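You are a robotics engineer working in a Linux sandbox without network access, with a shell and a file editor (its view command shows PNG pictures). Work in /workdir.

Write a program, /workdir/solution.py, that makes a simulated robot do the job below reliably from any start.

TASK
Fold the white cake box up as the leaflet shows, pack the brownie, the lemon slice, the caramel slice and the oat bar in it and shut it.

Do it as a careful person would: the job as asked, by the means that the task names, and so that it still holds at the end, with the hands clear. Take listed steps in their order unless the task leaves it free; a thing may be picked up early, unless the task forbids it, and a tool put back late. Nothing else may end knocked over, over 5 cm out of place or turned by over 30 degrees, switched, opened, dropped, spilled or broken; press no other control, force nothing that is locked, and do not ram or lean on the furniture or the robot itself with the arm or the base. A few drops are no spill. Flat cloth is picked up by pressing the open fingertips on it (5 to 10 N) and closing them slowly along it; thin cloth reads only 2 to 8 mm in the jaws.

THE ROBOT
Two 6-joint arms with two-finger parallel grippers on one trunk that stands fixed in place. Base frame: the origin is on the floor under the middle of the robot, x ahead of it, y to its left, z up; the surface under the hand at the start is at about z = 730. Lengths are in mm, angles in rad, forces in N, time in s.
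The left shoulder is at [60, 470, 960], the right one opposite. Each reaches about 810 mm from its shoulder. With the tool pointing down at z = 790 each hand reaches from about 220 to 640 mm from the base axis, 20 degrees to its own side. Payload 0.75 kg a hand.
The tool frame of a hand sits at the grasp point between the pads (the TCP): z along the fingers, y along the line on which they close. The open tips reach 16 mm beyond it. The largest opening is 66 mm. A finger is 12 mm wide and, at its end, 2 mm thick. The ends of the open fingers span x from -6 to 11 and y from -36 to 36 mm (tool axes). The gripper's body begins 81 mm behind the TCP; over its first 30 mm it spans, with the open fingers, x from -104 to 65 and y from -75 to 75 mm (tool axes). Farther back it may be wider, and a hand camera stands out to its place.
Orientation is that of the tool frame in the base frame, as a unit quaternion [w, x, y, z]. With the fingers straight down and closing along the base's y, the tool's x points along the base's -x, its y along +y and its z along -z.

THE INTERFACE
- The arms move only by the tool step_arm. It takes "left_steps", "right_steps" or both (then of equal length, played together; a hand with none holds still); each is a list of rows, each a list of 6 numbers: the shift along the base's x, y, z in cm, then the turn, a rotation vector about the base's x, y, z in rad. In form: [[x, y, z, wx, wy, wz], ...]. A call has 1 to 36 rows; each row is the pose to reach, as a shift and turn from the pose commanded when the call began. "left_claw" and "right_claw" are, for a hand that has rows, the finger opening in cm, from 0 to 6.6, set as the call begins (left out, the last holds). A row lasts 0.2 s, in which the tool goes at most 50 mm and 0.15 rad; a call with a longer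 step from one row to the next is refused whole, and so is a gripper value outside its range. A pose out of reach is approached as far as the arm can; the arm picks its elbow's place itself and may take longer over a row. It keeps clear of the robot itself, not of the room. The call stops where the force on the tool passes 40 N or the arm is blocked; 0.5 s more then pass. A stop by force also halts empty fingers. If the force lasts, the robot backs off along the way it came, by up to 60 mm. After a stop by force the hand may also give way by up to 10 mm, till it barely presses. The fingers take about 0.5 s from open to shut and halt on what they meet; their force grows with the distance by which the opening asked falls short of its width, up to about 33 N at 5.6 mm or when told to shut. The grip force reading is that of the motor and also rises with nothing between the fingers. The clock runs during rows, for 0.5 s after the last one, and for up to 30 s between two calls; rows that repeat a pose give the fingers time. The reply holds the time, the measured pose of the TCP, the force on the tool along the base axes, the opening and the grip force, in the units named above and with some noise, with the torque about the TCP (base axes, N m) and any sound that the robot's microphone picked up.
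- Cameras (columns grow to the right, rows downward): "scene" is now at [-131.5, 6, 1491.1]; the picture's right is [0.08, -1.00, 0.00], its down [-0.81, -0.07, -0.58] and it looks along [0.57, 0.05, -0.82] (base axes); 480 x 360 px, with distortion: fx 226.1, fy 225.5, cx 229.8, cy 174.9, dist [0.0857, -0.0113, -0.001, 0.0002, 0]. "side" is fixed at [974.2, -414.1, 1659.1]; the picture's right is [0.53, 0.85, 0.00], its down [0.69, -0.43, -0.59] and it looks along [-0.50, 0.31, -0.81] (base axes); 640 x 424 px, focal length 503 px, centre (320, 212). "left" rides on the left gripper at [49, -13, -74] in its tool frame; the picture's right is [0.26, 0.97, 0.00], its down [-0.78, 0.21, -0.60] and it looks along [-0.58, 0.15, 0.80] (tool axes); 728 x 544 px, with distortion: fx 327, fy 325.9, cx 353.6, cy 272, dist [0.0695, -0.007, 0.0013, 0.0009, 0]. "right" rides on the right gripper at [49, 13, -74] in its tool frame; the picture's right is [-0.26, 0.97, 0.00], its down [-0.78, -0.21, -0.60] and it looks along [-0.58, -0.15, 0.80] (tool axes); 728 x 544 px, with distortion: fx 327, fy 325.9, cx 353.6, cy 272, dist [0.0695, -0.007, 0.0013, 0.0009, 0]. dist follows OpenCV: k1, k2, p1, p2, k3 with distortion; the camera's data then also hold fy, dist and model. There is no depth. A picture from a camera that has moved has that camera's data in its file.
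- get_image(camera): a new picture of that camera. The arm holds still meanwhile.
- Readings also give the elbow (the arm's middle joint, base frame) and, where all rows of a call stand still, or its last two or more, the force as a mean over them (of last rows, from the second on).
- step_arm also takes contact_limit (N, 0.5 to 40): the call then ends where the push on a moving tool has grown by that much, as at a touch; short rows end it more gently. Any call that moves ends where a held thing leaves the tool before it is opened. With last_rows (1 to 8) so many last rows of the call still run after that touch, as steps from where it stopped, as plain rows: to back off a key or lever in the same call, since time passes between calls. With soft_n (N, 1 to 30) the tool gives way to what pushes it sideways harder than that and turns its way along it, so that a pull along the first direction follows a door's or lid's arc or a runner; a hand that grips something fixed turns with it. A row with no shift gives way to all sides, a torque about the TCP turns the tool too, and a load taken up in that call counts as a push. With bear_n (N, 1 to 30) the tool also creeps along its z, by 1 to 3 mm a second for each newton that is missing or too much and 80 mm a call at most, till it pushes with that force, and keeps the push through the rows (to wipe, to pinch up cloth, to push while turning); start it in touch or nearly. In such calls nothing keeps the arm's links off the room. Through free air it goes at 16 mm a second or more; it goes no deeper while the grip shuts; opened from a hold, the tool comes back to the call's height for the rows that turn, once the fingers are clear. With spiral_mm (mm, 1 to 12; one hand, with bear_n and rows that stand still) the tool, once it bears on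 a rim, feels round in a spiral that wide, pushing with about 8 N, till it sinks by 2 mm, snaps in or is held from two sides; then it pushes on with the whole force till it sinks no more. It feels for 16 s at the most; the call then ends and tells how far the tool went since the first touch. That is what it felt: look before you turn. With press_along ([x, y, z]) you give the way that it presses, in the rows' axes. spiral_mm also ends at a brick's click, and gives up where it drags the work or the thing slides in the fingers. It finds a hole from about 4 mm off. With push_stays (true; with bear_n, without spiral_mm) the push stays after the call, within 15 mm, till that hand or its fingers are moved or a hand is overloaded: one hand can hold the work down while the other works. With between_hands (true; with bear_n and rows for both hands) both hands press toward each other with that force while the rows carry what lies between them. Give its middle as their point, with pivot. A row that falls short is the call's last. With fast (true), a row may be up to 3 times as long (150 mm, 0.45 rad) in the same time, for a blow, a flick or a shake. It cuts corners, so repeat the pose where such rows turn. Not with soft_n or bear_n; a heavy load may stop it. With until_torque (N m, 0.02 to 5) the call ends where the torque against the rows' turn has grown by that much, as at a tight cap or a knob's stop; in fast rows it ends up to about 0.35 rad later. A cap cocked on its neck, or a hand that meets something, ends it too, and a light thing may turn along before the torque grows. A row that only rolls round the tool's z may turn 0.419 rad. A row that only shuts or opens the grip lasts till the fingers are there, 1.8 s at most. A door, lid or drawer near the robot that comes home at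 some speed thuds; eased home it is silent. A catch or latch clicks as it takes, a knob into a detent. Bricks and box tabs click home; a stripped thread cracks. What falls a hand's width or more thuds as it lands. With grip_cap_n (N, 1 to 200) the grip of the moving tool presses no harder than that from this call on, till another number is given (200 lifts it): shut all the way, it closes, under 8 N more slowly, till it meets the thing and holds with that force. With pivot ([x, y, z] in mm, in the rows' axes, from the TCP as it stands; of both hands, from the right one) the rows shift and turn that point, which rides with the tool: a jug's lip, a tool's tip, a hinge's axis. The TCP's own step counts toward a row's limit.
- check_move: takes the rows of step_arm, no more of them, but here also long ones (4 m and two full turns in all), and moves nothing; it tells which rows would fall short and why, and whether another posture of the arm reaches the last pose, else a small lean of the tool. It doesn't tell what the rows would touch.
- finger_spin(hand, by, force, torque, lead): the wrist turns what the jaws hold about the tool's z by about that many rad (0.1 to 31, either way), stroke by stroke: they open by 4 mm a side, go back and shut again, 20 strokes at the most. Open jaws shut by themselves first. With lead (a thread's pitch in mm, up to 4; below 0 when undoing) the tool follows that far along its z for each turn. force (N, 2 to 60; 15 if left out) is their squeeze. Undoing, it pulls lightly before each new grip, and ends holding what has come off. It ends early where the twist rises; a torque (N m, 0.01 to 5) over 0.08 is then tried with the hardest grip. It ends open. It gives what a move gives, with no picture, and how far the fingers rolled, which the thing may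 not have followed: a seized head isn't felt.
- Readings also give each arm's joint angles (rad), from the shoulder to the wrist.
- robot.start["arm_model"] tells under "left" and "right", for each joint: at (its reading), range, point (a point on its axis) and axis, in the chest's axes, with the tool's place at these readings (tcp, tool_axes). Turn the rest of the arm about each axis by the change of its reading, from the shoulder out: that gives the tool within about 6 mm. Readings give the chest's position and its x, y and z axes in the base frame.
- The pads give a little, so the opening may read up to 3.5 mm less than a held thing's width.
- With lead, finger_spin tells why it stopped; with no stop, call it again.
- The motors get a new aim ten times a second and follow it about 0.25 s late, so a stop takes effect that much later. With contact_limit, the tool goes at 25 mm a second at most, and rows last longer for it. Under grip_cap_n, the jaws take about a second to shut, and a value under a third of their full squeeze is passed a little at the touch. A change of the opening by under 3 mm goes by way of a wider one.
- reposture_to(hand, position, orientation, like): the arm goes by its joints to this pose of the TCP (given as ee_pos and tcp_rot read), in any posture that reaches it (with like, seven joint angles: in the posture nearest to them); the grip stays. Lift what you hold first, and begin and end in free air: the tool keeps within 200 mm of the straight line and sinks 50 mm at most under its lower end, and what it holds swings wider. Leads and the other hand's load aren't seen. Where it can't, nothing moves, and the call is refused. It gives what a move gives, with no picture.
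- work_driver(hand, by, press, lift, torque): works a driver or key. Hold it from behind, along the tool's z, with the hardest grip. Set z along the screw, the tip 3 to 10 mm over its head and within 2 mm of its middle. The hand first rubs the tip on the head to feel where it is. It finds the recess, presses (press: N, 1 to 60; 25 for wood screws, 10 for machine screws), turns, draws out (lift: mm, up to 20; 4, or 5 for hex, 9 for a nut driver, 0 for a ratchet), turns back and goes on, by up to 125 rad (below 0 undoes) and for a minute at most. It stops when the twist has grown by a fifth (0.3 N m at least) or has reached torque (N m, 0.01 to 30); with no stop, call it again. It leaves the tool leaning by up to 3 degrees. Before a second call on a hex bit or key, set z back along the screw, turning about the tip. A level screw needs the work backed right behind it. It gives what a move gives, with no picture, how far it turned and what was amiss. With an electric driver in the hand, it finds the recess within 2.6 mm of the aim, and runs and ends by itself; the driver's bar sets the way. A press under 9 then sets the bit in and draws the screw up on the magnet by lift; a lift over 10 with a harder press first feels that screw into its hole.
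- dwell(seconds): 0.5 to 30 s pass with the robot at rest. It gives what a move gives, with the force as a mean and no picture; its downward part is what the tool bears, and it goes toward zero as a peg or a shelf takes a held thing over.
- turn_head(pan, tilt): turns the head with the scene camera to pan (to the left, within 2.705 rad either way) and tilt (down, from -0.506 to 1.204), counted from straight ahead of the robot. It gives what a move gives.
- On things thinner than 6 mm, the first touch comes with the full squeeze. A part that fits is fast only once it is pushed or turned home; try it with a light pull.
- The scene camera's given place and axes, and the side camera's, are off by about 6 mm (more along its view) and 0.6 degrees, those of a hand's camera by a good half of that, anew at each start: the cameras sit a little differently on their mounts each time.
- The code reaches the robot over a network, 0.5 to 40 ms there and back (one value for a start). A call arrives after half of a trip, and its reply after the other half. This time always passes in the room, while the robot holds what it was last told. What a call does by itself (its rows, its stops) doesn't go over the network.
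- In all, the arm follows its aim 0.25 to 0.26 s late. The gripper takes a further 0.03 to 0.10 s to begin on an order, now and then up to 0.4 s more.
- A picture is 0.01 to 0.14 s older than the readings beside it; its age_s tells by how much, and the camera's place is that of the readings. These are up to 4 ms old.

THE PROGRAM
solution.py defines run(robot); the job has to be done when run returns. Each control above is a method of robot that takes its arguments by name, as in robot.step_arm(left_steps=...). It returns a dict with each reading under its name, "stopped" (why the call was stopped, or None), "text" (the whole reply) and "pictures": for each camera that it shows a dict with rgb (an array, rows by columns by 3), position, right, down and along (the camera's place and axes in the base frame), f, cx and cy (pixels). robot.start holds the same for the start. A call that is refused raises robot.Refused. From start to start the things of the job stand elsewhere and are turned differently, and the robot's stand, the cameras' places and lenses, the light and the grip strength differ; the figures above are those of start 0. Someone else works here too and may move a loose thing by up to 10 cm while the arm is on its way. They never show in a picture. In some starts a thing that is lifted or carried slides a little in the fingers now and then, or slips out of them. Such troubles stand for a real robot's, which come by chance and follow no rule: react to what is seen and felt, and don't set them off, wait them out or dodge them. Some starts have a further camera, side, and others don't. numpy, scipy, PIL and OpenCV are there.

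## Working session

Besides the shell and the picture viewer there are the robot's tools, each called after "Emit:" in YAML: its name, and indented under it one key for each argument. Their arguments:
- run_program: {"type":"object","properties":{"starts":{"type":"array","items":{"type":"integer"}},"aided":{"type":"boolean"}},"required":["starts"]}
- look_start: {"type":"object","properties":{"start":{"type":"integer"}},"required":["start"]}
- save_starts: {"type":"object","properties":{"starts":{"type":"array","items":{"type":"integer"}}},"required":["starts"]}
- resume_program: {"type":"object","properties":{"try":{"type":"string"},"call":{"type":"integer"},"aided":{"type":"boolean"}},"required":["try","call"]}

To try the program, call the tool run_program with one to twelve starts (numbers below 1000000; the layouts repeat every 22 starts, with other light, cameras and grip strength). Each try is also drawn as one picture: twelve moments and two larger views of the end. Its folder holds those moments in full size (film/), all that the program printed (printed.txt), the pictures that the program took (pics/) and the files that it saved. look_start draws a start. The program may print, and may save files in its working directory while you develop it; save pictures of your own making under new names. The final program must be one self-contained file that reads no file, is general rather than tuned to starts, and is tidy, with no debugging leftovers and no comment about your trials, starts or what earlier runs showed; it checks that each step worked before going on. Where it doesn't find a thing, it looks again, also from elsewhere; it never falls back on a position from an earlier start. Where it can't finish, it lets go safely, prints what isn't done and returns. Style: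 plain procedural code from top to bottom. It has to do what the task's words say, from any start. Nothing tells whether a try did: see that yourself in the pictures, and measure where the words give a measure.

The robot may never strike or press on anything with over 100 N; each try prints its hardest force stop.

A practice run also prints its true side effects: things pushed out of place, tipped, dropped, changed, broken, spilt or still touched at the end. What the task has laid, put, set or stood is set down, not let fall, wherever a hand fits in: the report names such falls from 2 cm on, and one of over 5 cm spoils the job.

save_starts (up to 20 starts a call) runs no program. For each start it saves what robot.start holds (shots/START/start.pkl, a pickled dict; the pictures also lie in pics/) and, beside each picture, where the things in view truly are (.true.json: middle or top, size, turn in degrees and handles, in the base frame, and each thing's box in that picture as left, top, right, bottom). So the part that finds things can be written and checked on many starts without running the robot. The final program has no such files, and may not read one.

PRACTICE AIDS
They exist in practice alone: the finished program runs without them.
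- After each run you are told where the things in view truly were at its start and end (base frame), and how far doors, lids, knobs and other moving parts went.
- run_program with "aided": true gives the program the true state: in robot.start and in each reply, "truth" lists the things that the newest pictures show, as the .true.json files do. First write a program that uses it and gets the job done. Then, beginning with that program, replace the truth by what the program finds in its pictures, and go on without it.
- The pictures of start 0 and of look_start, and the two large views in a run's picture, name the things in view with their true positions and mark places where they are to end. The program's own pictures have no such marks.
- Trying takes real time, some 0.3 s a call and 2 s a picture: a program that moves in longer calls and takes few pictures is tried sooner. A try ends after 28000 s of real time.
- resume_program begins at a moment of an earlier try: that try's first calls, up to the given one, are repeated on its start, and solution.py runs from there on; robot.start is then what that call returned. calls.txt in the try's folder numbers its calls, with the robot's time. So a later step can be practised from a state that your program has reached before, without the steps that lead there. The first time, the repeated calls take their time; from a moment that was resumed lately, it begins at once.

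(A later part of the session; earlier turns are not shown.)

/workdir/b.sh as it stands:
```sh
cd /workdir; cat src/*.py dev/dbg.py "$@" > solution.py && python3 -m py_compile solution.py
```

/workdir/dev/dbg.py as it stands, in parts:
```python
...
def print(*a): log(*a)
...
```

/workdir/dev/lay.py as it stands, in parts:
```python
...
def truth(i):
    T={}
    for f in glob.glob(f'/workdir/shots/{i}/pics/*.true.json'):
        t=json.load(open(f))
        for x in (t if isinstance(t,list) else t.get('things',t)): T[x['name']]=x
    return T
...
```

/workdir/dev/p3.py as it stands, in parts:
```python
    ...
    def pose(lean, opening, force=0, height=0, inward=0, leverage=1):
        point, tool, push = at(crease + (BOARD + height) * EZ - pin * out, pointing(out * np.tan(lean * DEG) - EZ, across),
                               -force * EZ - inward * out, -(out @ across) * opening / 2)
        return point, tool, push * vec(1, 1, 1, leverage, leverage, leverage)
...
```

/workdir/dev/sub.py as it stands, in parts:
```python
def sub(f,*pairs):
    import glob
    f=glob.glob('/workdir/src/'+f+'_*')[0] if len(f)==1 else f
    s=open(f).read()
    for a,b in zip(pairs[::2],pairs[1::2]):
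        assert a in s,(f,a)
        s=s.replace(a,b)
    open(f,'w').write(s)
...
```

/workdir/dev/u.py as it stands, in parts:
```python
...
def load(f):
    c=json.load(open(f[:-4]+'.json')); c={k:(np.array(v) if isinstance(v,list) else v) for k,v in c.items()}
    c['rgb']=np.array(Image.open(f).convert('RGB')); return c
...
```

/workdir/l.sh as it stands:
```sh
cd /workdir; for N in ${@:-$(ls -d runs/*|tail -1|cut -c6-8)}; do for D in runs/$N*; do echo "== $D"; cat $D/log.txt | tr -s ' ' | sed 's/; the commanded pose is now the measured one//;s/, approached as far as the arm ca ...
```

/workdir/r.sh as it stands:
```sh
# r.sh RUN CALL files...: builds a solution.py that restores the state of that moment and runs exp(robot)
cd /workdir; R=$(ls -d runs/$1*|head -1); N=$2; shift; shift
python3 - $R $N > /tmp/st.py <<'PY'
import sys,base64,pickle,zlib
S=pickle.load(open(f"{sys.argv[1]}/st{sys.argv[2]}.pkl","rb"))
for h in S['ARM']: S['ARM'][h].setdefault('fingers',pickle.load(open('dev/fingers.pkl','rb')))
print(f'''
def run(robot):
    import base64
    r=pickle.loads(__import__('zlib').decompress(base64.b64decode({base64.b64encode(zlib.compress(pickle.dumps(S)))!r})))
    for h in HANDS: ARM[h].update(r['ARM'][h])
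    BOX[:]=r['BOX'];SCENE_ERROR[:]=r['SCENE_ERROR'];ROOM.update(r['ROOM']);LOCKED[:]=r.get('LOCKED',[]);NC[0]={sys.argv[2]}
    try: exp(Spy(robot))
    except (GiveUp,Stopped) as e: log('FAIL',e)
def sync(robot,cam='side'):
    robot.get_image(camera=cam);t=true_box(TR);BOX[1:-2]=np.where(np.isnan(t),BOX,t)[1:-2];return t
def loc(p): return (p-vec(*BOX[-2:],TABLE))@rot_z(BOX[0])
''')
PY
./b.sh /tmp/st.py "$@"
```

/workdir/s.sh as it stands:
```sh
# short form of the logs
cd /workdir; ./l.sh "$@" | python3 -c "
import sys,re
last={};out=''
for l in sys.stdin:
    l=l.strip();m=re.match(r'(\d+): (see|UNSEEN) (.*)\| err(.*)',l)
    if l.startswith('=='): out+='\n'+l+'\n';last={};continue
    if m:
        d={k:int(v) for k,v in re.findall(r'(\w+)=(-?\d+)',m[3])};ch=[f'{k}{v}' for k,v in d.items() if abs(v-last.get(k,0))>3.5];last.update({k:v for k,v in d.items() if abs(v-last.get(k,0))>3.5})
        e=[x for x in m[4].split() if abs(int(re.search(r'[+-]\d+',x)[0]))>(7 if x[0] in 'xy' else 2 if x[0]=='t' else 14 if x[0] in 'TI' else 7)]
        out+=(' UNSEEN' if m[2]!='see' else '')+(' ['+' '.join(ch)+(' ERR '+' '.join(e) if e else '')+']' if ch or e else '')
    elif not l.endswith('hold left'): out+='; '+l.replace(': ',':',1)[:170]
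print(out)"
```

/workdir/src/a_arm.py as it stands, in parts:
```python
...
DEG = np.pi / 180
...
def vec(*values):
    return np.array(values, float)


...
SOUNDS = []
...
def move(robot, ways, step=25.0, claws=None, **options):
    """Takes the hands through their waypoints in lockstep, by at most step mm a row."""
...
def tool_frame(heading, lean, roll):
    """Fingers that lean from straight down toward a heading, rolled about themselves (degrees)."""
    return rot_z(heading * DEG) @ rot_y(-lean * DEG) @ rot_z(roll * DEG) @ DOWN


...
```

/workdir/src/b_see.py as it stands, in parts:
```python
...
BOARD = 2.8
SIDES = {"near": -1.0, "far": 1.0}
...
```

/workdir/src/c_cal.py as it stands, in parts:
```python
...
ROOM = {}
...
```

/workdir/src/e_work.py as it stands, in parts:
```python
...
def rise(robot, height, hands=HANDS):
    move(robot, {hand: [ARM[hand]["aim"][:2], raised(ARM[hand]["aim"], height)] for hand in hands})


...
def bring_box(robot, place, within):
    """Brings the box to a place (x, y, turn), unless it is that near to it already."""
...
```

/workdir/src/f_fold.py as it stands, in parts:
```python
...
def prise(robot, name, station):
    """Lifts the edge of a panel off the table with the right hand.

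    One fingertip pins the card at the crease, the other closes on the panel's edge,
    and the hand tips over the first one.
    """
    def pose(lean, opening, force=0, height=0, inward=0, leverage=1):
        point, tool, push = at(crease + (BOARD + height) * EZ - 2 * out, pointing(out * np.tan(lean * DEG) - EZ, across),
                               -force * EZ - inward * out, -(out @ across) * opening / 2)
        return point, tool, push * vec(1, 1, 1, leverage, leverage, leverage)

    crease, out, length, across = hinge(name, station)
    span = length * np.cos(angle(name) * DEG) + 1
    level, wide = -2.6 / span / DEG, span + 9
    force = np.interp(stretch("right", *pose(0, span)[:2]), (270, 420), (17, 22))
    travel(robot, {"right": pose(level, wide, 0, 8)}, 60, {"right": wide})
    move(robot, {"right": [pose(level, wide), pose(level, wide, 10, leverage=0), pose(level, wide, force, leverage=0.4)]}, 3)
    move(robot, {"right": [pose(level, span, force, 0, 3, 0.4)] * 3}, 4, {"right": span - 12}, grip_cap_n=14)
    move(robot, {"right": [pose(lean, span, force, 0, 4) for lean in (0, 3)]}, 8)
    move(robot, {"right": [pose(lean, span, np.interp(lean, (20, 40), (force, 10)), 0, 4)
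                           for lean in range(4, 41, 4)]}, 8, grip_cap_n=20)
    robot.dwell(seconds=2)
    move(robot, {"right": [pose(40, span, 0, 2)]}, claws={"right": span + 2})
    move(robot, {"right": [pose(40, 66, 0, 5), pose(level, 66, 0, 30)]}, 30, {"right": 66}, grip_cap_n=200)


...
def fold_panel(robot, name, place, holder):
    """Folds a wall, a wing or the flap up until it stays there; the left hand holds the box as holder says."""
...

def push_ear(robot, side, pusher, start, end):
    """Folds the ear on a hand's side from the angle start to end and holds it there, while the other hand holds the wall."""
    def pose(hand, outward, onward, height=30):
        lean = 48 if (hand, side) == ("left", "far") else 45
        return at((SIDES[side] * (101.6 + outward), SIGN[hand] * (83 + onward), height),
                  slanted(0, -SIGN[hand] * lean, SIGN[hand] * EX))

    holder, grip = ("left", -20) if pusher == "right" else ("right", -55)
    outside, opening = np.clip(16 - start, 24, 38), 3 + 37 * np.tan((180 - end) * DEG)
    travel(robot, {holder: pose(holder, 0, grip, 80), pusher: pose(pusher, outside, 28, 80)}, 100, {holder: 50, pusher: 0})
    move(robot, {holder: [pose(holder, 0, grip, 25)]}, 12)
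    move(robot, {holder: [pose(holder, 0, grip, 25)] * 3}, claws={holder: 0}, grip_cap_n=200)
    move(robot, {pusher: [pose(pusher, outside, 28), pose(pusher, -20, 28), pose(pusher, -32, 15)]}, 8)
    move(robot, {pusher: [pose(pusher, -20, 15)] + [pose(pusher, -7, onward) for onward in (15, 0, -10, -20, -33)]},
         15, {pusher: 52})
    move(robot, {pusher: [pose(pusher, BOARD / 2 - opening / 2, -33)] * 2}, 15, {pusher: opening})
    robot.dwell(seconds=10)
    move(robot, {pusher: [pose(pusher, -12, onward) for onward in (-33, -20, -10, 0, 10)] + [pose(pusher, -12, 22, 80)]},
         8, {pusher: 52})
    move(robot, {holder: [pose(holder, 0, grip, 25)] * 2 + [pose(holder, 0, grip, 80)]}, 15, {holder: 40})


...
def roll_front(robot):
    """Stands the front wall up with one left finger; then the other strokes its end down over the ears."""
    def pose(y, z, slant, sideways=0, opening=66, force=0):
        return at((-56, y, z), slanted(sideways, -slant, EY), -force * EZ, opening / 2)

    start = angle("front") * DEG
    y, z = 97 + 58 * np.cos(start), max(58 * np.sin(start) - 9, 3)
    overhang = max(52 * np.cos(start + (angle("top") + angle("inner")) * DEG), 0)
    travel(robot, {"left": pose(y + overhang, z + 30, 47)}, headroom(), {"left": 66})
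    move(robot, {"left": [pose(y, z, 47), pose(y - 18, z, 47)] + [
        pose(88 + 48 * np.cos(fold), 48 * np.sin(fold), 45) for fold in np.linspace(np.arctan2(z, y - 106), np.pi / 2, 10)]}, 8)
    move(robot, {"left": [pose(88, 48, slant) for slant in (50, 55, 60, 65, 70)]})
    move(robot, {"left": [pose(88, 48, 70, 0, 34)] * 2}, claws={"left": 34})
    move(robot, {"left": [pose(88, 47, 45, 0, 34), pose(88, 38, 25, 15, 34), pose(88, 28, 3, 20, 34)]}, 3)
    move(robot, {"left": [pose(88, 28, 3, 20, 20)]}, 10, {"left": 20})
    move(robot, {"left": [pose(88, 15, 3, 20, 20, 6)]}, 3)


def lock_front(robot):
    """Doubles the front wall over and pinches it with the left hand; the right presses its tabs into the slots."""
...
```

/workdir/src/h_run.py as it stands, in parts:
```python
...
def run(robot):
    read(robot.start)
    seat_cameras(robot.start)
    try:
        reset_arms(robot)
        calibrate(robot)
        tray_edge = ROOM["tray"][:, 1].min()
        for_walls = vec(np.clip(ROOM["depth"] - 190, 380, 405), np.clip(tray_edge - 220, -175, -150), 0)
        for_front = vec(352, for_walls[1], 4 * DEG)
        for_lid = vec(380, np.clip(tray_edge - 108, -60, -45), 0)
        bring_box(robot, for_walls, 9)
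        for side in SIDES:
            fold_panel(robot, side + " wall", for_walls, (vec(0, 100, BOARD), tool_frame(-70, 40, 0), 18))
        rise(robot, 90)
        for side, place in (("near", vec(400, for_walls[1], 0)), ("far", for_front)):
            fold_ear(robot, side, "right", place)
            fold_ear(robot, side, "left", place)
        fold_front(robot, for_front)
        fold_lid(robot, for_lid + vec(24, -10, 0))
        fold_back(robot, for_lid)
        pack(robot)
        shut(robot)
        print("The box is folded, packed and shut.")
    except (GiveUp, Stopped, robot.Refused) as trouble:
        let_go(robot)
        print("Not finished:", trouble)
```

```bash
cd /workdir && cat src/b_see.py
```

```text
# ---------------------------------------------------------------- the cameras

# How far the scene camera is shifted and turned from where it is said to be.
SCENE_ERROR = np.zeros(6)


def stated_pose(picture):
    axes = np.transpose([picture["right"], picture["down"], picture["along"]])
    return np.array(picture["position"], float), Rotation.from_matrix(axes).as_matrix()


def seat_cameras(start):
    """Notes where each hand's camera is said to sit on its tool."""
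    for hand in HANDS:
        position, axes = stated_pose(start["pictures"][hand])
        point, tool = forward(hand, ARM[hand]["q"])
        ARM[hand]["seat"] = tool.T @ (position - point), tool.T @ axes


def view_of(camera, picture):
    """A picture with its camera's true pose, how much card each pixel shows and what the hands hide."""
    position, axes = stated_pose(picture)
    rgb = gaussian_filter(np.asarray(picture["rgb"], np.float32), (0.7, 0.7, 0))
    view = {"camera": camera, "rgb": rgb, "position": position, "axes": axes,
            "focal": vec(picture["f"], picture.get("fy", picture["f"])),
            "centre": vec(picture["cx"], picture["cy"]), "dist": picture.get("dist", np.zeros(5))}
    if camera in HANDS:
        view["seat"] = ARM[camera]["seat"]
        tool = axes @ view["seat"][1].T
        view["q"] = inverse(camera, position - tool @ view["seat"][0], tool)
        view["position"], view["axes"] = camera_pose(view, ARM[camera]["offset"], ARM[camera]["mount"])
    else:
        view = nudged(view, SCENE_ERROR)
    light = rgb.max(axis=2) / np.percentile(rgb.max(axis=2), 97)
    blueness = rgb[..., 2] / (rgb[..., 0] + 1)
    wooden = (abs(blueness - 0.53) < 0.14) & (abs(rgb[..., 1] / (rgb[..., 0] + 1) - 0.78) < 0.1) & (light > 0.4)
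    view["wood"] = np.median(np.vstack([rgb[wooden], (80, 64, 44)]), axis=0)
    wood = view["wood"][2] / view["wood"][0]
    card = rgb[..., 2] - wood * rgb[..., 0]
    view["card"] = card / ((1 - wood) * np.percentile(rgb[..., 1], 97))
    view["grey"] = np.clip((blueness / wood - 1.2) / 0.5, 0, 1)
    size = 9 if camera in HANDS else 3
    dark = cv2.morphologyEx((light < 0.3).astype(np.uint8), cv2.MORPH_OPEN, np.ones((size, size)))
    view["hidden"] = cv2.dilate(dark, np.ones((size, size)))
    return view


def take(robot, camera):
    return view_of(camera, robot.get_image(camera=camera)["pictures"][camera])


def camera_pose(view, offset, mount):
    point, tool = forward(view["camera"], view["q"] + offset)
    return point + tool @ (view["seat"][0] + mount[:3]), tool @ rot(mount[3:]) @ view["seat"][1]


def nudged(view, change):
    return dict(view, position=view["position"] + change[:3], axes=rot(change[3:]) @ view["axes"])


def project(view, points):
    """The pixels at which points show; those behind the camera fall far outside the picture."""
    local = (points - view["position"]) @ view["axes"]
    flat = np.clip(local[..., :2] / np.maximum(local[..., 2:], 1e-3), -1.7, 1.7)
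    x, y = flat[..., 0], flat[..., 1]
    k1, k2, p1, p2, k3 = view["dist"]
    r = x * x + y * y
    gain = 1 + r * (k1 + r * (k2 + r * k3))
    return view["centre"] + view["focal"] * np.stack([x * gain + 2 * p1 * x * y + p2 * (r + 2 * x * x),
                                                      y * gain + p1 * (r + 2 * y * y) + 2 * p2 * x * y], -1)


def sample(image, pixels, outside=0.0):
    return map_coordinates(image, [pixels[..., 1], pixels[..., 0]], order=1, cval=outside)


def settle(residuals, state, rounds=1):
    """Least squares by Gauss-Newton steps; gives the new state and its covariance."""
    for _ in range(rounds):
        now = residuals(state)
        slope = np.array([residuals(state + step) - now for step in np.eye(len(state)) * 1e-3]).T * 1e3
        covariance = np.linalg.inv(slope.T @ slope)
        state = state - covariance @ slope.T @ now
    return state, covariance


# ---------------------------------------------------------------- the box's shape

# The box's frame has its origin under the middle of the base, x across the side walls and
# y toward the front wall. Each panel: its name, the panel that it hinges on, a point on that
# crease, the way that it leads off from the crease, and its outline in the flat blank.
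BOARD = 2.8
SIDES = {"near": -1.0, "far": 1.0}


def both_halves(*half):
    return list(half) + [(-x, y) for x, y in half[::-1]]


PANELS = [
    ("base", None, (0, 0), (0, 1), both_halves((101.6, -86.5), (101.6, 86.6))),
    ("front", "base", (0, 86.6), (0, 1), both_halves((103.5, 86.6), (103.5, 137.8))),
    ("top", "front", (0, 137.8), (0, 1), both_halves((99.7, 137.8), (99.3, 144.5))),
    ("inner", "top", (0, 144.5), (0, 1),
     both_halves((99.3, 144.5), (96.3, 193.3), (73.7, 193.3), (72, 196), (40, 196), (38.3, 193.3))),
    ("back", "base", (0, -86.5), (0, -1), both_halves((101.8, -137.6), (101.8, -86.5))),
    ("lid", "back", (0, -137.6), (0, -1), both_halves((98.3, -301.3), (98.3, -137.6))),
    ("flap", "lid", (0, -301.3), (0, -1), both_halves((81, -344.5), (92.3, -301.3)))]
for side, way in SIDES.items():
    PANELS += [(side + name, parent, (way * x, y), (way * out_x, out_y), [(way * u, v) for u, v in outline][::int(way)])
               for name, parent, (x, y), (out_x, out_y), outline in (
        (" wall", "base", (101.6, 0), (1, 0), [(101.6, -83.2), (152.8, -83.2), (152.8, 83.2), (101.6, 83.2)]),
        (" front ear", side + " wall", (0, 83.2), (0, 1),
         [(105.3, 83.2), (150.8, 83.2), (150.8, 123), (141, 142.7), (105.3, 142.7)]),
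        (" back ear", side + " wall", (0, -83.2), (0, -1),
         [(105.3, -142), (141, -142), (150.8, -121.7), (150.8, -83.2), (105.3, -83.2)]),
        (" wing", "lid", (97.1, 0), (1, 0), [(98.3, -294), (140.3, -278.3), (140.3, -191.5), (132, -176),
                                             (123.5, -162), (115, -152), (107, -147), (98.3, -144.3)]))]
SLOTS = [[(x, 77), (x, 81.7), (x + 36.5, 81.7), (x + 36.5, 77)] for x in (-74.5, 38)]
INDEX = {panel[0]: index for index, panel in enumerate(PANELS)}

# The box as last seen: the angle of each panel to the one it hinges on, then its x and y.
# The base's angle is the box's turn on the table.
BOX = np.zeros(len(PANELS) + 2)

# The panels that the tabs hold at their angles.
LOCKED = []


def blank_cell(points):
    """The row and column of the blank's plan in which flat points lie."""
    cells = np.clip(np.nan_to_num(points[..., :2]) * 4 + 1440.5, 0, 2399).astype(int)
    return cells[..., 1], cells[..., 0]


def draw_blank():
    """A plan that tells the panel at each place of the blank, and points along all the panels' edges."""
    plan = np.full((2400, 2400), -1, np.int16)
    outlines = [(index, index, np.array(panel[4], float)) for index, panel in enumerate(PANELS)]
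    edges = []
    for index, fill, outline in outlines + [(0, -1, np.array(slot, float)) for slot in SLOTS]:
        cv2.fillPoly(plan, [np.int32(np.transpose(blank_cell(outline)[::-1]))], fill)
        for a, b in zip(outline, np.roll(outline, -1, axis=0)):
            count, along = int(np.linalg.norm(b - a) / 5), unit(b - a)
            edges += [(index, *(a + (b - a) * (i + 0.5) / count), BOARD / 2, along[1], -along[0], 0)
                      for i in range(count)]
    edges = np.array(edges)
    owner, points, normals = edges[:, 0].astype(int), edges[:, 1:4], edges[:, 4:]
    return plan, owner, points, normals, plan[blank_cell(points + 0.8 * normals)] < 0


PLAN, EDGE_OWNER, EDGE_POINT, EDGE_NORMAL, EDGE_IS_CUT = draw_blank()

# The edges that the locked front wall hides: those of its inside, of its ears and of the slots.
EDGE_IS_TUCKED = (np.isin(EDGE_OWNER, [INDEX[name] for name in ("inner", "near front ear", "far front ear")])
                  | (EDGE_OWNER == 0) & (abs(EDGE_POINT[:, 1] - 79.4) < 3))


def panel_frames(box):
    """The turn and the shift that take each panel from the flat blank to the room."""
    turns, shifts = [rot_z(box[0])], [vec(box[-2], box[-1], TABLE)]
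    for angle, (_, parent, crease, out, _) in zip(box[1:], PANELS[1:]):
        turn, crease = turns[INDEX[parent]], vec(*crease, BOARD / 2)
        turns.append(turn @ rot(vec(out[1], -out[0], 0) * angle))
        shifts.append(shifts[INDEX[parent]] + (turn - turns[-1]) @ crease)
    return np.array(turns), np.array(shifts)


def first_hit(frames, origin, targets):
    """At what share of the way from origin to each target a ray first meets the card."""
    turns, shifts = frames
    start = np.einsum("pji,pj->pi", turns, origin - shifts)[:, None]
    rays = (targets - origin) @ turns + 1e-9
    share = (BOARD / 2 - start[..., 2]) / rays[..., 2]
    met = PLAN[blank_cell(start + rays * share[..., None])] == np.arange(len(PANELS))[:, None]
    return np.where(met & (share > 0), share, np.inf).min(axis=0)


def placed(frames, owner, points):
    return np.einsum("nij,nj->ni", frames[0][owner], points) + frames[1][owner]


def family(names):
    """The panels of these names and all that hang on them."""
    members = [INDEX[name] for name in names]
    for name, parent, *_ in PANELS[1:]:
        if INDEX[parent] in members:
            members.append(INDEX[name])
    return members


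# ---------------------------------------------------------------- seeing the box

def match_edges(view, box, reach, panels):
    """Seeks the edges at which the card's white should end, within reach pixels of their places.

    Gives their panels and flat points, the pixels found, the way across each edge, how far off
    and how plain it is there, and its weight.
    """
    frames, eye = panel_frames(box), view["position"]
    chosen = np.isin(EDGE_OWNER, panels) & ~(EDGE_IS_TUCKED & bool(LOCKED))
    owner, flat, out = EDGE_OWNER[chosen], EDGE_POINT[chosen], EDGE_NORMAL[chosen]
    sight = np.einsum("pji,pj->pi", frames[0], eye - frames[1])[owner] - flat
    sight /= np.linalg.norm(sight, axis=1, keepdims=True)
    flat = flat + np.sign(sight[:, 2:]) * EZ * BOARD / 2
    points = placed(frames, owner, flat)
    pixels = project(view, points)
    along = project(view, placed(frames, owner, flat + np.cross(out, EZ))) - pixels + 1e-9
    length = np.linalg.norm(along, axis=1)
    across = along[:, ::-1] * vec(1, -1) / length[:, None]
    width = np.sum(across * (project(view, placed(frames, owner, flat + out)) - pixels), axis=1)
    across *= np.sign(width)[:, None]
    beyond = placed(frames, owner, flat + out * np.where(EDGE_IS_CUT[chosen], 1, 4 / (abs(sight[:, 2]) + 0.05))[:, None])
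    rimmed = EDGE_IS_CUT[chosen] & (np.sum(sight * out, axis=1) > 0.15)
    shown = ((sample(view["hidden"], pixels, 1) == 0) & (abs(width) > 0.08) & (first_hit(frames, eye, points) > 1)
             & (rimmed | np.isinf(first_hit(frames, eye, beyond))))
    pixels, across = pixels[shown], across[shown]
    steps = np.arange(-reach - 1.5, reach + 1.6, 0.5)
    line = pixels[:, None] + across[:, None] * steps[:, None]
    card = sample(view["card"], line)
    drop = (card[:, :-4] - card[:, 4:]) * (sample(view["hidden"], line[:, 4:], 1) == 0)
    peaks = (drop[:, 1:-1] >= drop[:, :-2]) & (drop[:, 1:-1] >= drop[:, 2:])
    best = 1 + np.argmax(peaks * np.tanh(drop[:, 1:-1] / 0.2) * (1 - 0.5 * (steps[3:-3] / reach) ** 2), axis=1)
    before, at, after = (drop[np.arange(len(best)), best + i] for i in (-1, 0, 1))
    off = steps[best + 2] + 0.25 * np.clip((before - after) / np.minimum(before - 2 * at + after, -1e-6), -2, 2)
    return {"owner": owner[shown], "flat": flat[shown], "pixel": pixels + across * off[:, None], "across": across,
            "off": off, "plain": np.clip((at - 0.04) / 0.1, 0, 1), "weight": np.minimum(length[shown], 1.0)}


def support(views, box, panels, reach=2.0):
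    """How many of the panels' edges that should show do show, and how many should."""
    matches = [match_edges(view, box, reach, panels) for view in views]
    return (sum(m["weight"] @ (m["plain"] * np.maximum(0, 1 - 0.5 * (m["off"] / reach) ** 2)) for m in matches),
            sum(m["weight"].sum() for m in matches) + 1e-6)


def fit_edges(views, box, box_spread, camera_spread, reaches, panels):
    """Fits the box and the cameras' poses to the edges, each within about its spread.

    Gives the box, how uncertain its values still are, and the changes of the cameras.
    """
    spread = np.r_[box_spread, np.tile(camera_spread, len(views))]
    free = np.flatnonzero(spread)

    def unpack(state):
        change = np.zeros(len(spread))
        change[free] = state * spread[free]
        return box + change[:len(box)], change[len(box):].reshape(-1, 6)

    def residuals(state):
        guess, changes = unpack(state)
        frames = panel_frames(guess)
        return np.concatenate([state] + [
            np.sum((project(nudged(view, change), placed(frames, m["owner"], m["flat"])) - m["pixel"]) * m["across"], axis=1)
            for view, change, m in zip(views, changes, matches)])

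    state = np.zeros(len(free))
    for reach in reaches:
        guess, changes = unpack(state)
        matches = [match_edges(nudged(view, change), guess, reach, panels) for view, change in zip(views, changes)]
        trust = np.concatenate([m["plain"] * m["weight"] for m in matches])
        for scale in (reach / 2, reach / 4):
            misses = residuals(state)[len(free):]
            weights = np.r_[np.ones(len(free)), np.sqrt(trust / (scale**2 + misses**2))]
            state, covariance = settle(lambda values: weights * residuals(values), state)
    doubt = unpack(np.sqrt(np.diag(covariance)))[0] - box
    return unpack(state)[0], doubt, unpack(state)[1]


ALL_PANELS = list(range(len(PANELS)))
CAMERA_PLAY = vec(0.4, 0.4, 0.4, 0.002, 0.002, 0.002)


def box_spread(shift, fold):
    return np.r_[shift / 200, np.where(np.isin(ALL_PANELS[1:], LOCKED), 0, fold * DEG), shift, shift]


def surprise(box, expected):
    """A small cost for angles that aren't as expected; it decides where the edges don't."""
    return 4 * np.minimum(abs(box - expected)[:-2], 0.3).sum()


def seek_angles(views, box, moved):
    """A few unlike boxes with the moved panels at the angles that show best, sought from the base outward."""
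    best = unlike = [(0, box)]
    for index, (name, (low, high)) in enumerate(moved.items()):
        panels = np.setdiff1d(family([name]), family(list(moved)[index + 1:]))
        trials, unlike = [], []
        for (score, guess), fold in itertools.product(best, np.arange(low, high + 1, 2) * DEG):
            trial = np.where(np.arange(len(box)) == INDEX[name], fold, guess)
            gain = np.dot(support(views, trial, panels, 4.0), (1, -0.35)) - surprise(trial, guess)
            trials.append((score + gain, trial))
        trials.sort(key=lambda trial: -trial[0])
        for score, trial in trials:
            if len(unlike) < 3 and all(abs(trial - other).max() > 11 * DEG for _, other in unlike):
                unlike.append((score, trial))
        best = trials[:6] + unlike[1:]
    return [guess for _, guess in unlike]


def track(views, box, moved):
    """The box as the views show it; moved gives the least and greatest angle of the panels that were worked on."""
    still = np.setdiff1d(ALL_PANELS, family(moved))
    fits = []
    for reaches in ((5, 3), (24, 16, 10, 6, 3)):
        start = fit_edges(views, box, box_spread(reaches[0] / 3, 2), CAMERA_PLAY * 0, reaches, still)[0]
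        for guess in seek_angles(views, start, moved):
            guess, doubt, changes = fit_edges(views, guess, box_spread(3, 3), CAMERA_PLAY, (7, 4, 3), ALL_PANELS)
            seen = [nudged(view, change) for view, change in zip(views, changes)]
            shown, due = support(seen, guess, ALL_PANELS)
            fits.append((shown - 0.35 * due - surprise(guess, box), guess, doubt, seen))
    return max(fits, key=lambda fit: fit[0])[1:]


# The table as a grid of cells, and a patch of such cells round the origin.
CELL = 4.0
GRID = np.dstack(np.meshgrid(np.arange(0, 1000, CELL), np.arange(-800, 800, CELL), TABLE, indexing="ij"))
PATCH = np.dstack(np.meshgrid(np.arange(-95, 96) * CELL, np.arange(-95, 96) * CELL, 0, indexing="ij"))


def seek_shape(view, shapes):
    """Where one of these patches best matches something pale with wood round it: how well, which, and where."""
    pixels = project(view, GRID)
    table = np.float32((2 * sample(view["grey"], pixels) - 1) * (sample(view["hidden"], pixels, 1) == 0))
    found = []
    for index, shape in enumerate(np.float32(shapes)):
        pattern = 2.2 * shape - cv2.erode(shape, np.ones((9, 9))) - cv2.dilate(shape, np.ones((9, 9)))
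        pattern /= np.where(pattern > 0, pattern[pattern > 0].sum(), -pattern[pattern < 0].sum())
        scores = cv2.filter2D(table, -1, pattern / 2, borderType=cv2.BORDER_CONSTANT)
        found.append((scores.max(), index, GRID.reshape(-1, 3)[scores.argmax(), :2]))
    return max(found)


def covered(view, box, cells):
    """Which of these cells the box hides from the camera."""
    return np.isfinite(first_hit(panel_frames(box), view["position"], cells.reshape(-1, 3))).reshape(cells.shape[:2])


def find_box(view, box, turns):
    """Seeks the box all over the table, at each of these turns; None if it doesn't show."""
    score, index, place = seek_shape(view, [covered(view, np.r_[turn, box[1:]], PATCH + vec(*box[-2:], TABLE))
                                            for turn in turns])
    guess = np.r_[turns[index], box[1:-2], place]
    guess = fit_edges([view], guess, box_spread(10, 0), CAMERA_PLAY * 0, (4, 3, 2), ALL_PANELS)[0]
    return guess if score > 0.3 and np.divide(*support([view], guess, ALL_PANELS)) > 0.5 else None


def find_tray(view):
    """The corners of the tray, known by its pale floor round a row of four cakes; None if it doesn't show."""
    turns = np.arange(0, 180, 4) * DEG
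    shapes = []
    for turn in turns:
        along, across, _ = np.moveaxis(abs(PATCH @ rot_z(turn)), 2, 0)
        shapes.append((along < 150) & (across < 62) & ((across > 30) | (abs(along % 72 - 36) > 18)))
    score, index, place = seek_shape(view, shapes)
    corners = np.array([(150, 62, 0), (-150, 62, 0), (-150, -62, 0), (150, -62, 0)]) @ rot_z(-turns[index])
    return corners[:, :2] + place if score > 0.35 else None


def free_depth(view, box, tray):
    """How far ahead the table is free, in front of the robot and to its right."""
    pixels = project(view, GRID)
    known = cv2.fillPoly(np.uint8(covered(view, box, GRID)), [np.int32((tray - GRID[0, 0, :2])[:, ::-1] / CELL)], 1)
    taken = np.uint8((sample(view["grey"], pixels, 1) > 0.5) & (cv2.dilate(known, np.ones((9, 9))) == 0))
    taken = cv2.morphologyEx(taken, cv2.MORPH_OPEN, np.ones((5, 5))) > 0
    x, y = GRID[..., 0], GRID[..., 1]
    return x[taken & (x > 480) & (y > -480) & (y < 120)].min(initial=900)
```

```bash
cd /workdir && cat dev/lay.py | head -30; python3 - <<'E'
import sys;sys.path.insert(0,'dev')
from lay import truth
for i in range(22):
    T=truth(i)
    T={t['name']:t for t in T} if isinstance(T,list) else T
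    l=[t for n,t in T.items() if 'leaf' in n]
    print(i,[(list(map(round,t['centre'])),list(map(round,t['size'])),round(t['yaw'])) for t in l])
E
```

```text
import json,glob,pickle
def truth(i):
    T={}
    for f in glob.glob(f'/workdir/shots/{i}/pics/*.true.json'):
        t=json.load(open(f))
        for x in (t if isinstance(t,list) else t.get('things',t)): T[x['name']]=x
    return T
if __name__=='__main__':
  for i in range(22):
    T=truth(i);s=pickle.load(open(f'shots/{i}/start.pkl','rb'))
    L=T.get('cake box leaflet');t=T['small steel tray']
    print(i,T['white cake box']['foot_top_z'][0],'leaf',L and (L['centre'][:2],L['yaw']),'tray',t['centre'][:2],t['yaw'],[round(v) for v in s['left_ee_pos']],[round(v) for v in s['right_ee_pos']])
    if L: LL=L
  print(LL)
0 []
1 []
2 []
3 []
4 []
5 []
6 []
7 []
8 []
9 []
10 []
11 []
12 []
13 []
14 []
15 []
16 []
17 []
18 []
19 []
20 []
21 []
```

```bash
cd /workdir && ./s.sh 104 | cut -c1-6000
```

```text
== runs/104_start230
; 48:drag_blank [th5 x412 y-151]; 54:drag_blank [x408]; 64:prise near wall [Sn18]; 73:sweep near wall [Sn87 Efn-13 Ebn-13] [y-147]; 81:prise far wall [Sf15]; 90:sweep far wall [I4 Sf90 Eff-17 ERR Ebf+18]; 97:push_ear near right [Ebn88 ERR Ebf+15]; 109:push_ear near left [Efn90 Ebf-7 x415 ERR Ebf+10]; 121:carry_box [Ebf-17 x353]; 128:push_ear far right [Ebf88 y-152]; 140:push_ear far left [x357 ERR Eff-102]; 152:push_ear far left [y-147 ERR Eff-104]; 164:push_ear far left [ ERR Eff-105]; 176:push_ear far left [x361 ERR Eff-106]; 198:Not finished: the far front ear is not folded in
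== runs/104_start236
; 49:drag_blank [x398 y-149]; 59:prise near wall; 61:right hand out of reach: row 5 (row 5: the arm would meet the robot's body; short by 4.0 mm and 0.017 rad); 75:prise near wall; 77:right hand out of reach: row 5 (row 5: the arm would meet the robot's body; short by 8.0 mm and 0.017 rad) [y-153]; 91:prise near wall [Sn18 x402]; 100:sweep near wall; 102:right hand out of reach: row 3 (row 3: the arm would meet the robot's body; short by 10.0 mm and 0.0 rad); 116:sweep near wall; 118:right hand out of reach: row 3 (row 3: the arm would meet the robot's body; short by 6.0 mm and 0.0 rad) [th-4]; 132:sweep near wall; 134:right hand out of reach: row 4 (row 4: the arm would meet the robot's body; short by 7.0 mm and 0.0 rad); 148:sweep near wall [Sn87 Efn-12 Ebn-12] [y-157]; 156:prise far wall [Sf5]; 165:prise far wall [Sf21]; 174:sweep far wall [th-9 Sf87 Eff-9 x392 ERR Ebf+8]; 181:carry_box [th-1 Ebf-9 x401 y-147]; 188:push_ear near right [Ebn91 x406]; 200:push_ear near left [ ERR Efn-96]; 212:push_ear near left [ ERR Efn-98]; 224:push_ear near left [ ERR Efn-101]; 236:push_ear near left [Ebn86 ERR Efn-102]; 258:Not finished: the near front ear is not folded in
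== runs/104_start237
; 50:drag_blank [th6 x414 y-179 ERR x-8]; 56:drag_blank [th2 x408 y-173]; 66:prise near wall [Sn18]; 75:sweep near wall [Sn88 Efn-15 Ebn-15] [ ERR x-8]; 83:prise far wall [Sf7 ERR x-8]; 92:prise far wall [Sf24]; 101:sweep far wall [th-2 Sf90 Eff-10 Ebf-7 x401]; 108:push_ear near right [Ebn85 x406]; 120:push_ear near left [Efn89 Ebf-11]; 132:carry_box [th4 x351 ERR x-8]; 139:push_ear far right [Ebf86]; 151:push_ear far left [Eff90]; 164:prise inner [T5 I8 y-180 ERR x-8]; 173:carry_box [x355 y-162]; 180:crease_front [F25 T14 I34]; 194:carry_box [x364 y-140 ERR x-8]; 201:lock_front; 209:STOP stopped in row 1 (left hand): the held thing left the tool; 210:STOP stopped in row 1 (left hand): the held thing left the tool [F53 T43 I40 ERR I-33 x-8]; 236:lock_front; 245:STOP stopped in row 5 (left hand): the force on the tool passed its limit at 40 N (the readings are from after the stop); the commanded pose is now the mea [Sf86 y-147 ERR I-29 x-8]; 258:lock_front; 268:STOP stopped in row 2 (left hand): the force on the tool passed its limit at 51 N (the readings are from after the stop); the commanded pose is now the mea UNSEEN [ ERR th+4 I-30 y-19] [th-1 F59 I141 Eff95 y-133 ERR I+68]; 292:lock_front; 301:STOP stopped in row 5 (left hand): the force on the tool passed its limit at 40 N (the readings are from after the stop); the commanded pose is now the mea [F55 T16 I135 Ebn81 x369 ERR T-29 I+64 x-8]; 314:lock_front; 323:STOP stopped in row 5 (left hand): the force on the tool passed its limit at 40 N (the readings are from after the stop); the commanded pose is now the mea [Sn84 Efn93 Ebf79 x374 ERR T-29 I+64]; 336:lock_front; 345:STOP stopped in row 5 (left hand): the force on the tool passed its limit at 40 N (the readings are from after the stop); the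 commanded pose is now the mea [I103 Ebn85 ERR T-30 I+32]; 358:lock_front; 367:STOP stopped in row 5 (left hand): the force on the tool passed its limit at 40 N (the readings are from after the stop); the commanded pose is now the mea [T8 I108 Ebf84 x379 y-141 ERR T-37 I+38]; 380:lock_front; 388:STOP stopped in row 1 (left hand): the held thing left the tool; 394:heard: click, click [F88 T86 I94 Eff90]; 417:carry_box [Sn89 x404 y-71] [Sf90]; 428:prise near wing [Wn20]; 437:sweep near wing [Wn95] [Wf4]; 445:prise far wing [L4 Wf13]; 454:prise far wing [Wf26]; 463:sweep far wing [Wf100] [ ERR x-8]; 471:prise flap [Fl18 ERR x-8]; 480:sweep flap [Fl62]; 486:carry_box [L0 x381 y-52]; 493:raise_lid [B26 Wn90 Wf89] [y-45]; 512:move_cake brownie [Ebn81]; 526:cake err brownie [-4.8 -4.9 -7.2] 100; 528:move_cake lemon slice; 544:move_cake caramel slice; 558:cake err brownie [ 0.1 -8.5 -79.8] 100; 560:move_cake oat bar; 574:cake err brownie [ 1.2 -7.7 89.7] 100; 574:lower_lid [B88 L94 Fl69 Ebn90 Ebf90 ERR Fl-19]; 600:The box is folded, packed and shut.
== runs/104_start238
; 49:drag_blank [th4 x408 y-167]; 55:drag_blank [y-160]; 65:prise near wall [Sn20]; 74:sweep near wall [Sn88 Efn-13 Ebn-14]; 82:prise far wall [I4]; 91:prise far wall; 100:prise far wall; 109:prise far wall [Sf8]; 118:prise far wall [Sf23]; 127:sweep far wall [th-1 Sf88 Eff-7 Ebf-19 x398 y-164 ERR Ebf-12]; 134:push_ear near right [Efn-9 Ebn86 Ebf-10 x402]; 146:push_ear near left [ ERR Efn-99]; 158:push_ear near left [Efn93]; 170:carry_box [th4 x352 y-159]; 177:push_ear far right [Ebf88]; 189:push_ear far left [Eff89]; 202:prise inner [Efn89 y-166]; 212:prise inner [y-170]; 222:prise inner [x356 y-174]; 232:prise inner [th8 T5 y-179]; 241:carry_box [th4 x352 y-159]; 249:prise inner [T10 I9 y-164]; 258:crease_front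 [F26 T14 I35]; 272:carry_box [x365 y-140]; 279:lock_front; 292:heard: click, click [F88 T86 I94]; 302:carry_box [th0 x404 y-59]; 313:prise near wing [Wn23]; 322:sweep near wing [Wn98] [Ebn81 Ebf84]; 330:prise far wing [Wf5]; 339:prise far wing [L5 Wf18 ERR Wf+8]; 348:sweep far wing [th-5 L1 Ebf80 Wf89 y-64]; 354:sweep far wing [Ebf84 Wf103]; 362:prise flap [Fl19]; 371:sweep flap [Fl63]; 377:carry_box [th0 x380 y-38]; 384:raise_lid [B25 Ebn85 Wn91 Ebf88 Wf89] [y-31]; 403:move_cake oat bar; 419:move_cake caramel slice; 435:move_cake lemon slice [x376]; 443:move_cake lemon slice; 459:move_cake brownie; 473:cake err brownie [ -5.3 3. -90. ] 100; 473:lower_lid [B76 L35 Fl41 Ebn90 Wf93 y-54 ERR B+24 L-19 Fl+23 y-23]; 499:lower_lid; 505:STOP stopped in row 14 (right hand): the force on the tool passed its limit at 40 N (the readings are from after the stop); the commanded pose is now the m [th5 Fl23 x390 y-37 ERR B+23 L-20 y-22]; 527:lower_lid; 533:STOP stopped in row 14 (right hand): the force on the tool passed its limit at 40 N (the readings are from after the stop); the commanded pose is now the m [th9 Wn87 Wf89 x400 y-27 ERR B+23 L-21 y-22]; 555:lower_lid; 561:STOP stopped in row 14 (right hand): the force on the tool passed its limit at 40 N (the readings are from after the stop); the commanded pose is now the m [B80 L29 Fl48 Wf94 x405 y-23 ERR B+27 L-26 Fl+29 Wf+8 y-24]; 589:Not finished: the lid is not shut
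```

```bash
cd /workdir && python3 dev/lay.py | cut -c1-110 | head -22; ls shots | head -30; cat dev/sub.py
```

```text
0 730.0 leaf None tray [533.0, 261.0] -102.0 [359, 215, 1051] [346, -63, 974]
0
1
10
11
12
13
14
15
16
17
18
19
2
20
21
3
4
5
6
7
8
9
def sub(f,*pairs):
    import glob
    f=glob.glob('/workdir/src/'+f+'_*')[0] if len(f)==1 else f
    s=open(f).read()
    for a,b in zip(pairs[::2],pairs[1::2]):
        assert a in s,(f,a)
        s=s.replace(a,b)
    open(f,'w').write(s)
def fn(f,name,new):
    """replaces a top-level function"""
    import glob,re
    f=glob.glob('/workdir/src/'+f+'_*')[0]
    s=open(f).read();m=re.search(r'^def '+name+r'\(.*?(?=^\S|\Z)',s[:],re.S|re.M) 
    i=s.index('def '+name+'(');m=re.search(r'\n\n\n|\n*\Z',s[i:]);j=i+m.start()
    open(f,'w').write(s[:i]+new.strip('\n')+s[j:] if new.strip() else s[:i]+s[j:].lstrip('\n'))Traceback (most recent call last):
  File "/workdir/dev/lay.py", line 11, in <module>
    L=T.get('cake box leaflet');t=T['small steel tray']
                                  ~^^^^^^^^^^^^^^^^^^^^
KeyError: 'small steel tray'
```

```bash
cd /workdir && python3 - <<'E'
import sys;sys.path.insert(0,'dev')
from lay import truth
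for i in (0,1,5): print([n for n in truth(i) if 'cake box ' not in n])
E
ls runs/104_start236 | head -20; python3 - <<'E'
import pickle,glob
for d in sorted(glob.glob('/workdir/runs/*')):
    f=sorted(glob.glob(d+'/st*.pkl'))
    if f:
        S=pickle.load(open(f[0],'rb'))
        if 'ROOM' in S and 'depth' in S['ROOM']: print(d[-12:],int(d.split('start')[1])%22,S['ROOM']['depth'],end=' | ')
E
```

```text
['white cake box', 'brownie', 'lemon slice', 'caramel slice', 'oat bar', 'small steel tray']
['white cake box', 'brownie', 'lemon slice', 'caramel slice', 'oat bar']
['white cake box', 'brownie', 'lemon slice', 'caramel slice', 'oat bar', 'small steel tray']
calls.txt
film
film.png
log.txt
pics
printed.txt
rec.pkl
solution.py
st100.pkl
st114.pkl
st116.pkl
st130.pkl
st132.pkl
st146.pkl
st148.pkl
st156.pkl
st165.pkl
st174.pkl
st181.pkl
st188.pkl
061_start123 13 636.0 | /070_start13 13 636.0 | 072_start123 13 636.0 | 073_start123 13 636.0 | 074_start123 13 636.0 | 076_start123 13 636.0 | 077_start123 13 636.0 | 079_start123 13 636.0 | 080_start123 13 636.0 | 081_start123 13 636.0 | 082_start123 13 636.0 | 083_start123 13 636.0 | 085_start123 13 636.0 | 086_start123 13 636.0 | 087_start123 13 640.0 | 088_start123 13 640.0 | 089_start123 13 640.0 | 090_start123 13 640.0 | 092_start123 13 640.0 | 093_start123 13 640.0 | 094_start123 13 640.0 | 095_start220 0 768.0 | 095_start222 2 612.0 | 095_start223 3 628.0 | 099_start223 3 628.0 | 104_start230 10 596.0 | 104_start236 16 632.0 | 104_start237 17 680.0 | 104_start238 18 684.0 | 
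```

```bash
cd /workdir && python3 - <<'E'
import sys;sys.path.insert(0,'dev')
from sub import *
sub('h','''        for_walls = vec(np.clip(ROOM["depth"] - 190, 380, 405), np.clip(tray_edge - 220, -175, -150), 0)
        for_front = vec(352, for_walls[1], 4 * DEG)
''','''        lane = np.clip(tray_edge - 220, -175, -150)
        for_far_wall = vec(np.clip(ROOM["depth"] - 200, 350, 380), lane, 0)
        for_near_wall = vec(np.clip(ROOM["depth"] - 170, 400, 416), lane, 0)
        for_front = vec(352, lane, 4 * DEG)
''','''        bring_box(robot, for_walls, 9)
        for side in SIDES:
            fold_panel(robot, side + " wall", for_walls, (vec(0, 100, BOARD), tool_frame(-70, 40, 0), 18))
        rise(robot, 90)
        for side, place in (("near", vec(400, for_walls[1], 0)), ("far", for_front)):
''','''        fold_wall(robot, "far", for_far_wall)
        fold_wall(robot, "near", for_near_wall)
        for side, place in (("near", for_near_wall), ("far", for_front)):
''')
sub('f','''def push_ear(''','''def fold_wall(robot, side, place):
    bring_box(robot, place, 12)
    fold_panel(robot, side + " wall", place, (vec(0, 100, BOARD), tool_frame(-70, 40, 0), 18))
    rise(robot, 90)


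def push_ear(''','[pose(40, span, 0, 2)]','[pose(40, span, 0, 4)]','[pose(40, 66, 0, 5),','[pose(40, 66, 0, 6),')
E
cat > dev/e1.py <<'E'
def exp(robot):
    WATCH[0]='F T I Efn Eff x y';TRACE.append('left');SOUNDS.clear()
    lock_front(robot)
E
./r.sh 104_start237 201 dev/e1.py
```

```text
(no output)
```

Emit:
resume_program:
  try: "104_start237"
  call: 201
  aided: true

```text
start 237: the program ran to its end; ended at 600 s after 18 calls; force stops 1, the hardest at 41 N; side effects: bake box is still touched; bake box front is still touched; bake box inner is still touched; picture: runs/116_start237/film.png
truly, at the start (base frame, mm): white cake box middle [491.0, -210.0, 731.0], turned -171.0 degrees; brownie middle [571.0, 222.0, 746.0], turned 120.0 degrees; white cake box inside top [492.0, -212.0, 733.0], turned -171.0 degrees; lemon slice middle [510.0, 183.0, 744.0], turned 115.0 degrees; caramel slice middle [447.0, 148.0, 745.0], turned 113.0 degrees; oat bar middle [380.0, 122.0, 745.0], turned 119.0 degrees; white cake box right side middle [366.0, -230.0, 731.0], turned to 0.0 degrees (shut 90.0, open 0.0); white cake box right front ear middle [348.0, -119.0, 731.0], turned to -0.0 degrees (shut 90.0, open 0.0); white cake box front wall middle [474.0, -99.0, 731.0], turned to -0.0 degrees (shut 90.0, open 0.0); white cake box right back ear middle [384.0, -340.0, 731.0], turned to 0.0 degrees (shut 90.0, open 0.0); small steel tray middle [477.0, 169.0, 735.0], turned 117.0 degrees; white cake box wall top middle [469.0, -71.0, 731.0], turned to -0.0 degrees (shut 90.0, open 0.0); white cake box inner wall middle [464.0, -42.0, 731.0], turned to -0.0 degrees (shut 90.0, open 0.0); white cake box back wall middle [509.0, -321.0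, 731.0], turned to -0.0 degrees (shut 90.0, open 0.0); chimney biscuit middle [518.0, 378.0, 766.0], turned -90.0 degrees; white cake box left side middle [617.0, -190.0, 731.0], turned to 0.0 degrees (shut 90.0, open 0.0)
truly, at the end (base frame, mm): white cake box middle [374.0, -138.0, 731.0], turned -176.0 degrees; brownie middle [571.0, 222.0, 746.0], turned 120.0 degrees; white cake box inside top [374.0, -140.0, 733.0], turned -176.0 degrees; lemon slice middle [510.0, 183.0, 744.0], turned 115.0 degrees; caramel slice middle [447.0, 148.0, 745.0], turned 113.0 degrees; oat bar middle [380.0, 122.0, 745.0], turned 119.0 degrees; white cake box right front ear middle [295.0, -61.0, 758.0], turned to 91.4 degrees (shut 90.0, open 0.0); white cake box wall top middle [368.0, -53.0, 786.0], turned to 8.9 degrees (shut 90.0, open 0.0); white cake box inner wall middle [370.0, -76.0, 779.0], turned to 104.0 degrees (shut 90.0, open 0.0); white cake box left back ear middle [455.0, -218.0, 758.0], turned to 85.1 degrees (shut 90.0, open 0.0); white cake box back wall middle [383.0, -250.0, 732.0], turned to 0.2 degrees (shut 90.0, open 0.0); white cake box front wall middle [368.0, -52.0, 757.0], turned to 90.5 degrees (shut 90.0, open 0.0); white cake box left side middle [477.0, -130.0, 757.0], turned to 87.6 degrees (shut 90.0, open 0.0); white cake box right side middle [272.0, -146.0, 757.0], turned to 87.9 degrees (shut 90.0, open 0.0); white cake box right back ear middle [307.0, -229.0, 758.0], turned to 85.0 degrees (shut 90.0, open 0.0); white cake box left front ear middle [441.0, -50.0, 758.0], turned to 91.3 degrees (shut 90.0, open 0.0)
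truly, parts that move: white cake box right side turns from 90 (shut) to 0 (open) degrees: 0 at the start, 0 to 149.8 on the way, 87.9 at the end; white cake box right front ear turns from 90 (shut) to 0 (open) degrees: -0 at the start, -34.5 to 149.3 on the way, 91.4 at the end; white cake box front wall turns from 90 (shut) to 0 (open) degrees: -0 at the start, -0.2 to 91.3 on the way, 90.5 at the end; white cake box right back ear turns from 90 (shut) to 0 (open) degrees: 0 at the start, -34.9 to 148.7 on the way, 85 at the end; white cake box wall top turns from 90 (shut) to 0 (open) degrees: -0 at the start, -0.3 to 11.2 on the way, 8.9 at the end; white cake box inner wall turns from 90 (shut) to 0 (open) degrees: -0 at the start, -0 to 104 on the way, 104 at the end; white cake box back wall turns from 90 (shut) to 0 (open) degrees: -0 at the start, -0.6 to 0.7 on the way, 0.2 at the end; white cake box left side turns from 90 (shut) to 0 (open) degrees: 0 at the start, 0 to 148.5 on the way, 87.6 at the end
```

```bash
cd /workdir && ./l.sh
```

```text
== runs/116_start237
202: l [329.3 188.1 139.5] w66.1 g0.1 F[ 2.3 -3.4 -1.3] z[ 1.2 -14.8]
203: F26 T1 Efn87 Eff87 x372 y-134 r:w0
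204: l [329.3 188.1 139.6] w66.1 g0.0 F[ 2.6 -2.8 -1.6] z[ 1.2 -14.8]
205: F26 T1 Efn87 Eff87 x372 y-134 r:w0
206: l [299.7 -2.9 70.4] w66.1 g0.1 F[-0.6 3. 2.8] z[ 1.9 -41.9]
207: F26 T1 I47 Efn87 Eff87 x372 y-134 l:w66
208: l [306.6 -74.8 69.4] w66.1 g0.0 F[-4.5 10.5 2.6] z[ 2.3 -40.3]
209: F86 T1 I47 Efn89 Eff89 x372 y-134 l:w66
210: l [306.9 -63.9 76.4] w66.1 g0.0 F[0.6 1.4 3.3] z[ 3.3 -53.5]
211: F87 T1 I47 Efn89 Eff89 x372 y-134 l:w66
212: l [306.5 -60.6 69.5] w33.6 g0.0 F[-0.4 4. 7.7] z[ 3.4 -53.8]
213: F90 T1 I47 Efn90 Eff90 x372 y-134 l:w34
214: l [308.8 -75.1 54.8] w36.0 g7.3 F[-8.1 23.2 24.4] z[21. -2.7]
215: F91 T11 I88 Efn113 Eff113 x372 y-135 l:w36
216: l [309.5 -72.1 54.8] w23.5 g12.4 F[-5.4 12.2 22.4] z[21. -3.4]
217: F91 T9 I96 Efn113 Eff114 x374 y-138 l:w24
218: STOP stopped in row 5 (left hand): the force on the tool passed its limit at 41 N (the readings are from after the stop); the commanded pose is now the mea
218: l [309.3 -71.9 51.9] w25.4 g6.5 F[ 1.4 -5.8 1.5] z[21. -3.3]
219: F90 T9 I104 Efn91 Eff91 x374 y-138 l:w25
219: FAIL stopped in row 5 (left hand): the force on the tool passed its limit at 41 N (the readings are from after the stop)
```

```bash
cd /workdir && python3 - <<'E'
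import sys;sys.path.insert(0,'dev')
from sub import *
sub('f','''        pose(88 + 48 * np.cos(fold), 48 * np.sin(fold), 45) for''','''        pose(88 + 45 * np.cos(fold), 45 * np.sin(fold), 45) for''',
'''    move(robot, {"left": [pose(88, 48, slant) for slant in (50, 55, 60, 65, 70)]})
    move(robot, {"left": [pose(88, 48, 70, 0, 34)] * 2}, claws={"left": 34})
    move(robot, {"left": [pose(88, 47, 45, 0, 34), pose(88, 38, 25, 15, 34),''','''    move(robot, {"left": [pose(88, 45, slant) for slant in (50, 55, 60, 65, 70)] + [pose(89, 31, 70)]}, 6)
    move(robot, {"left": [pose(88, 44, 70, 0, 34)] * 2}, claws={"left": 34})
    move(robot, {"left": [pose(88, 43, 45, 0, 34), pose(88, 37, 25, 15, 34),''')
E
./r.sh 104_start237 201 dev/e1.py
```

```text
(no output)
```

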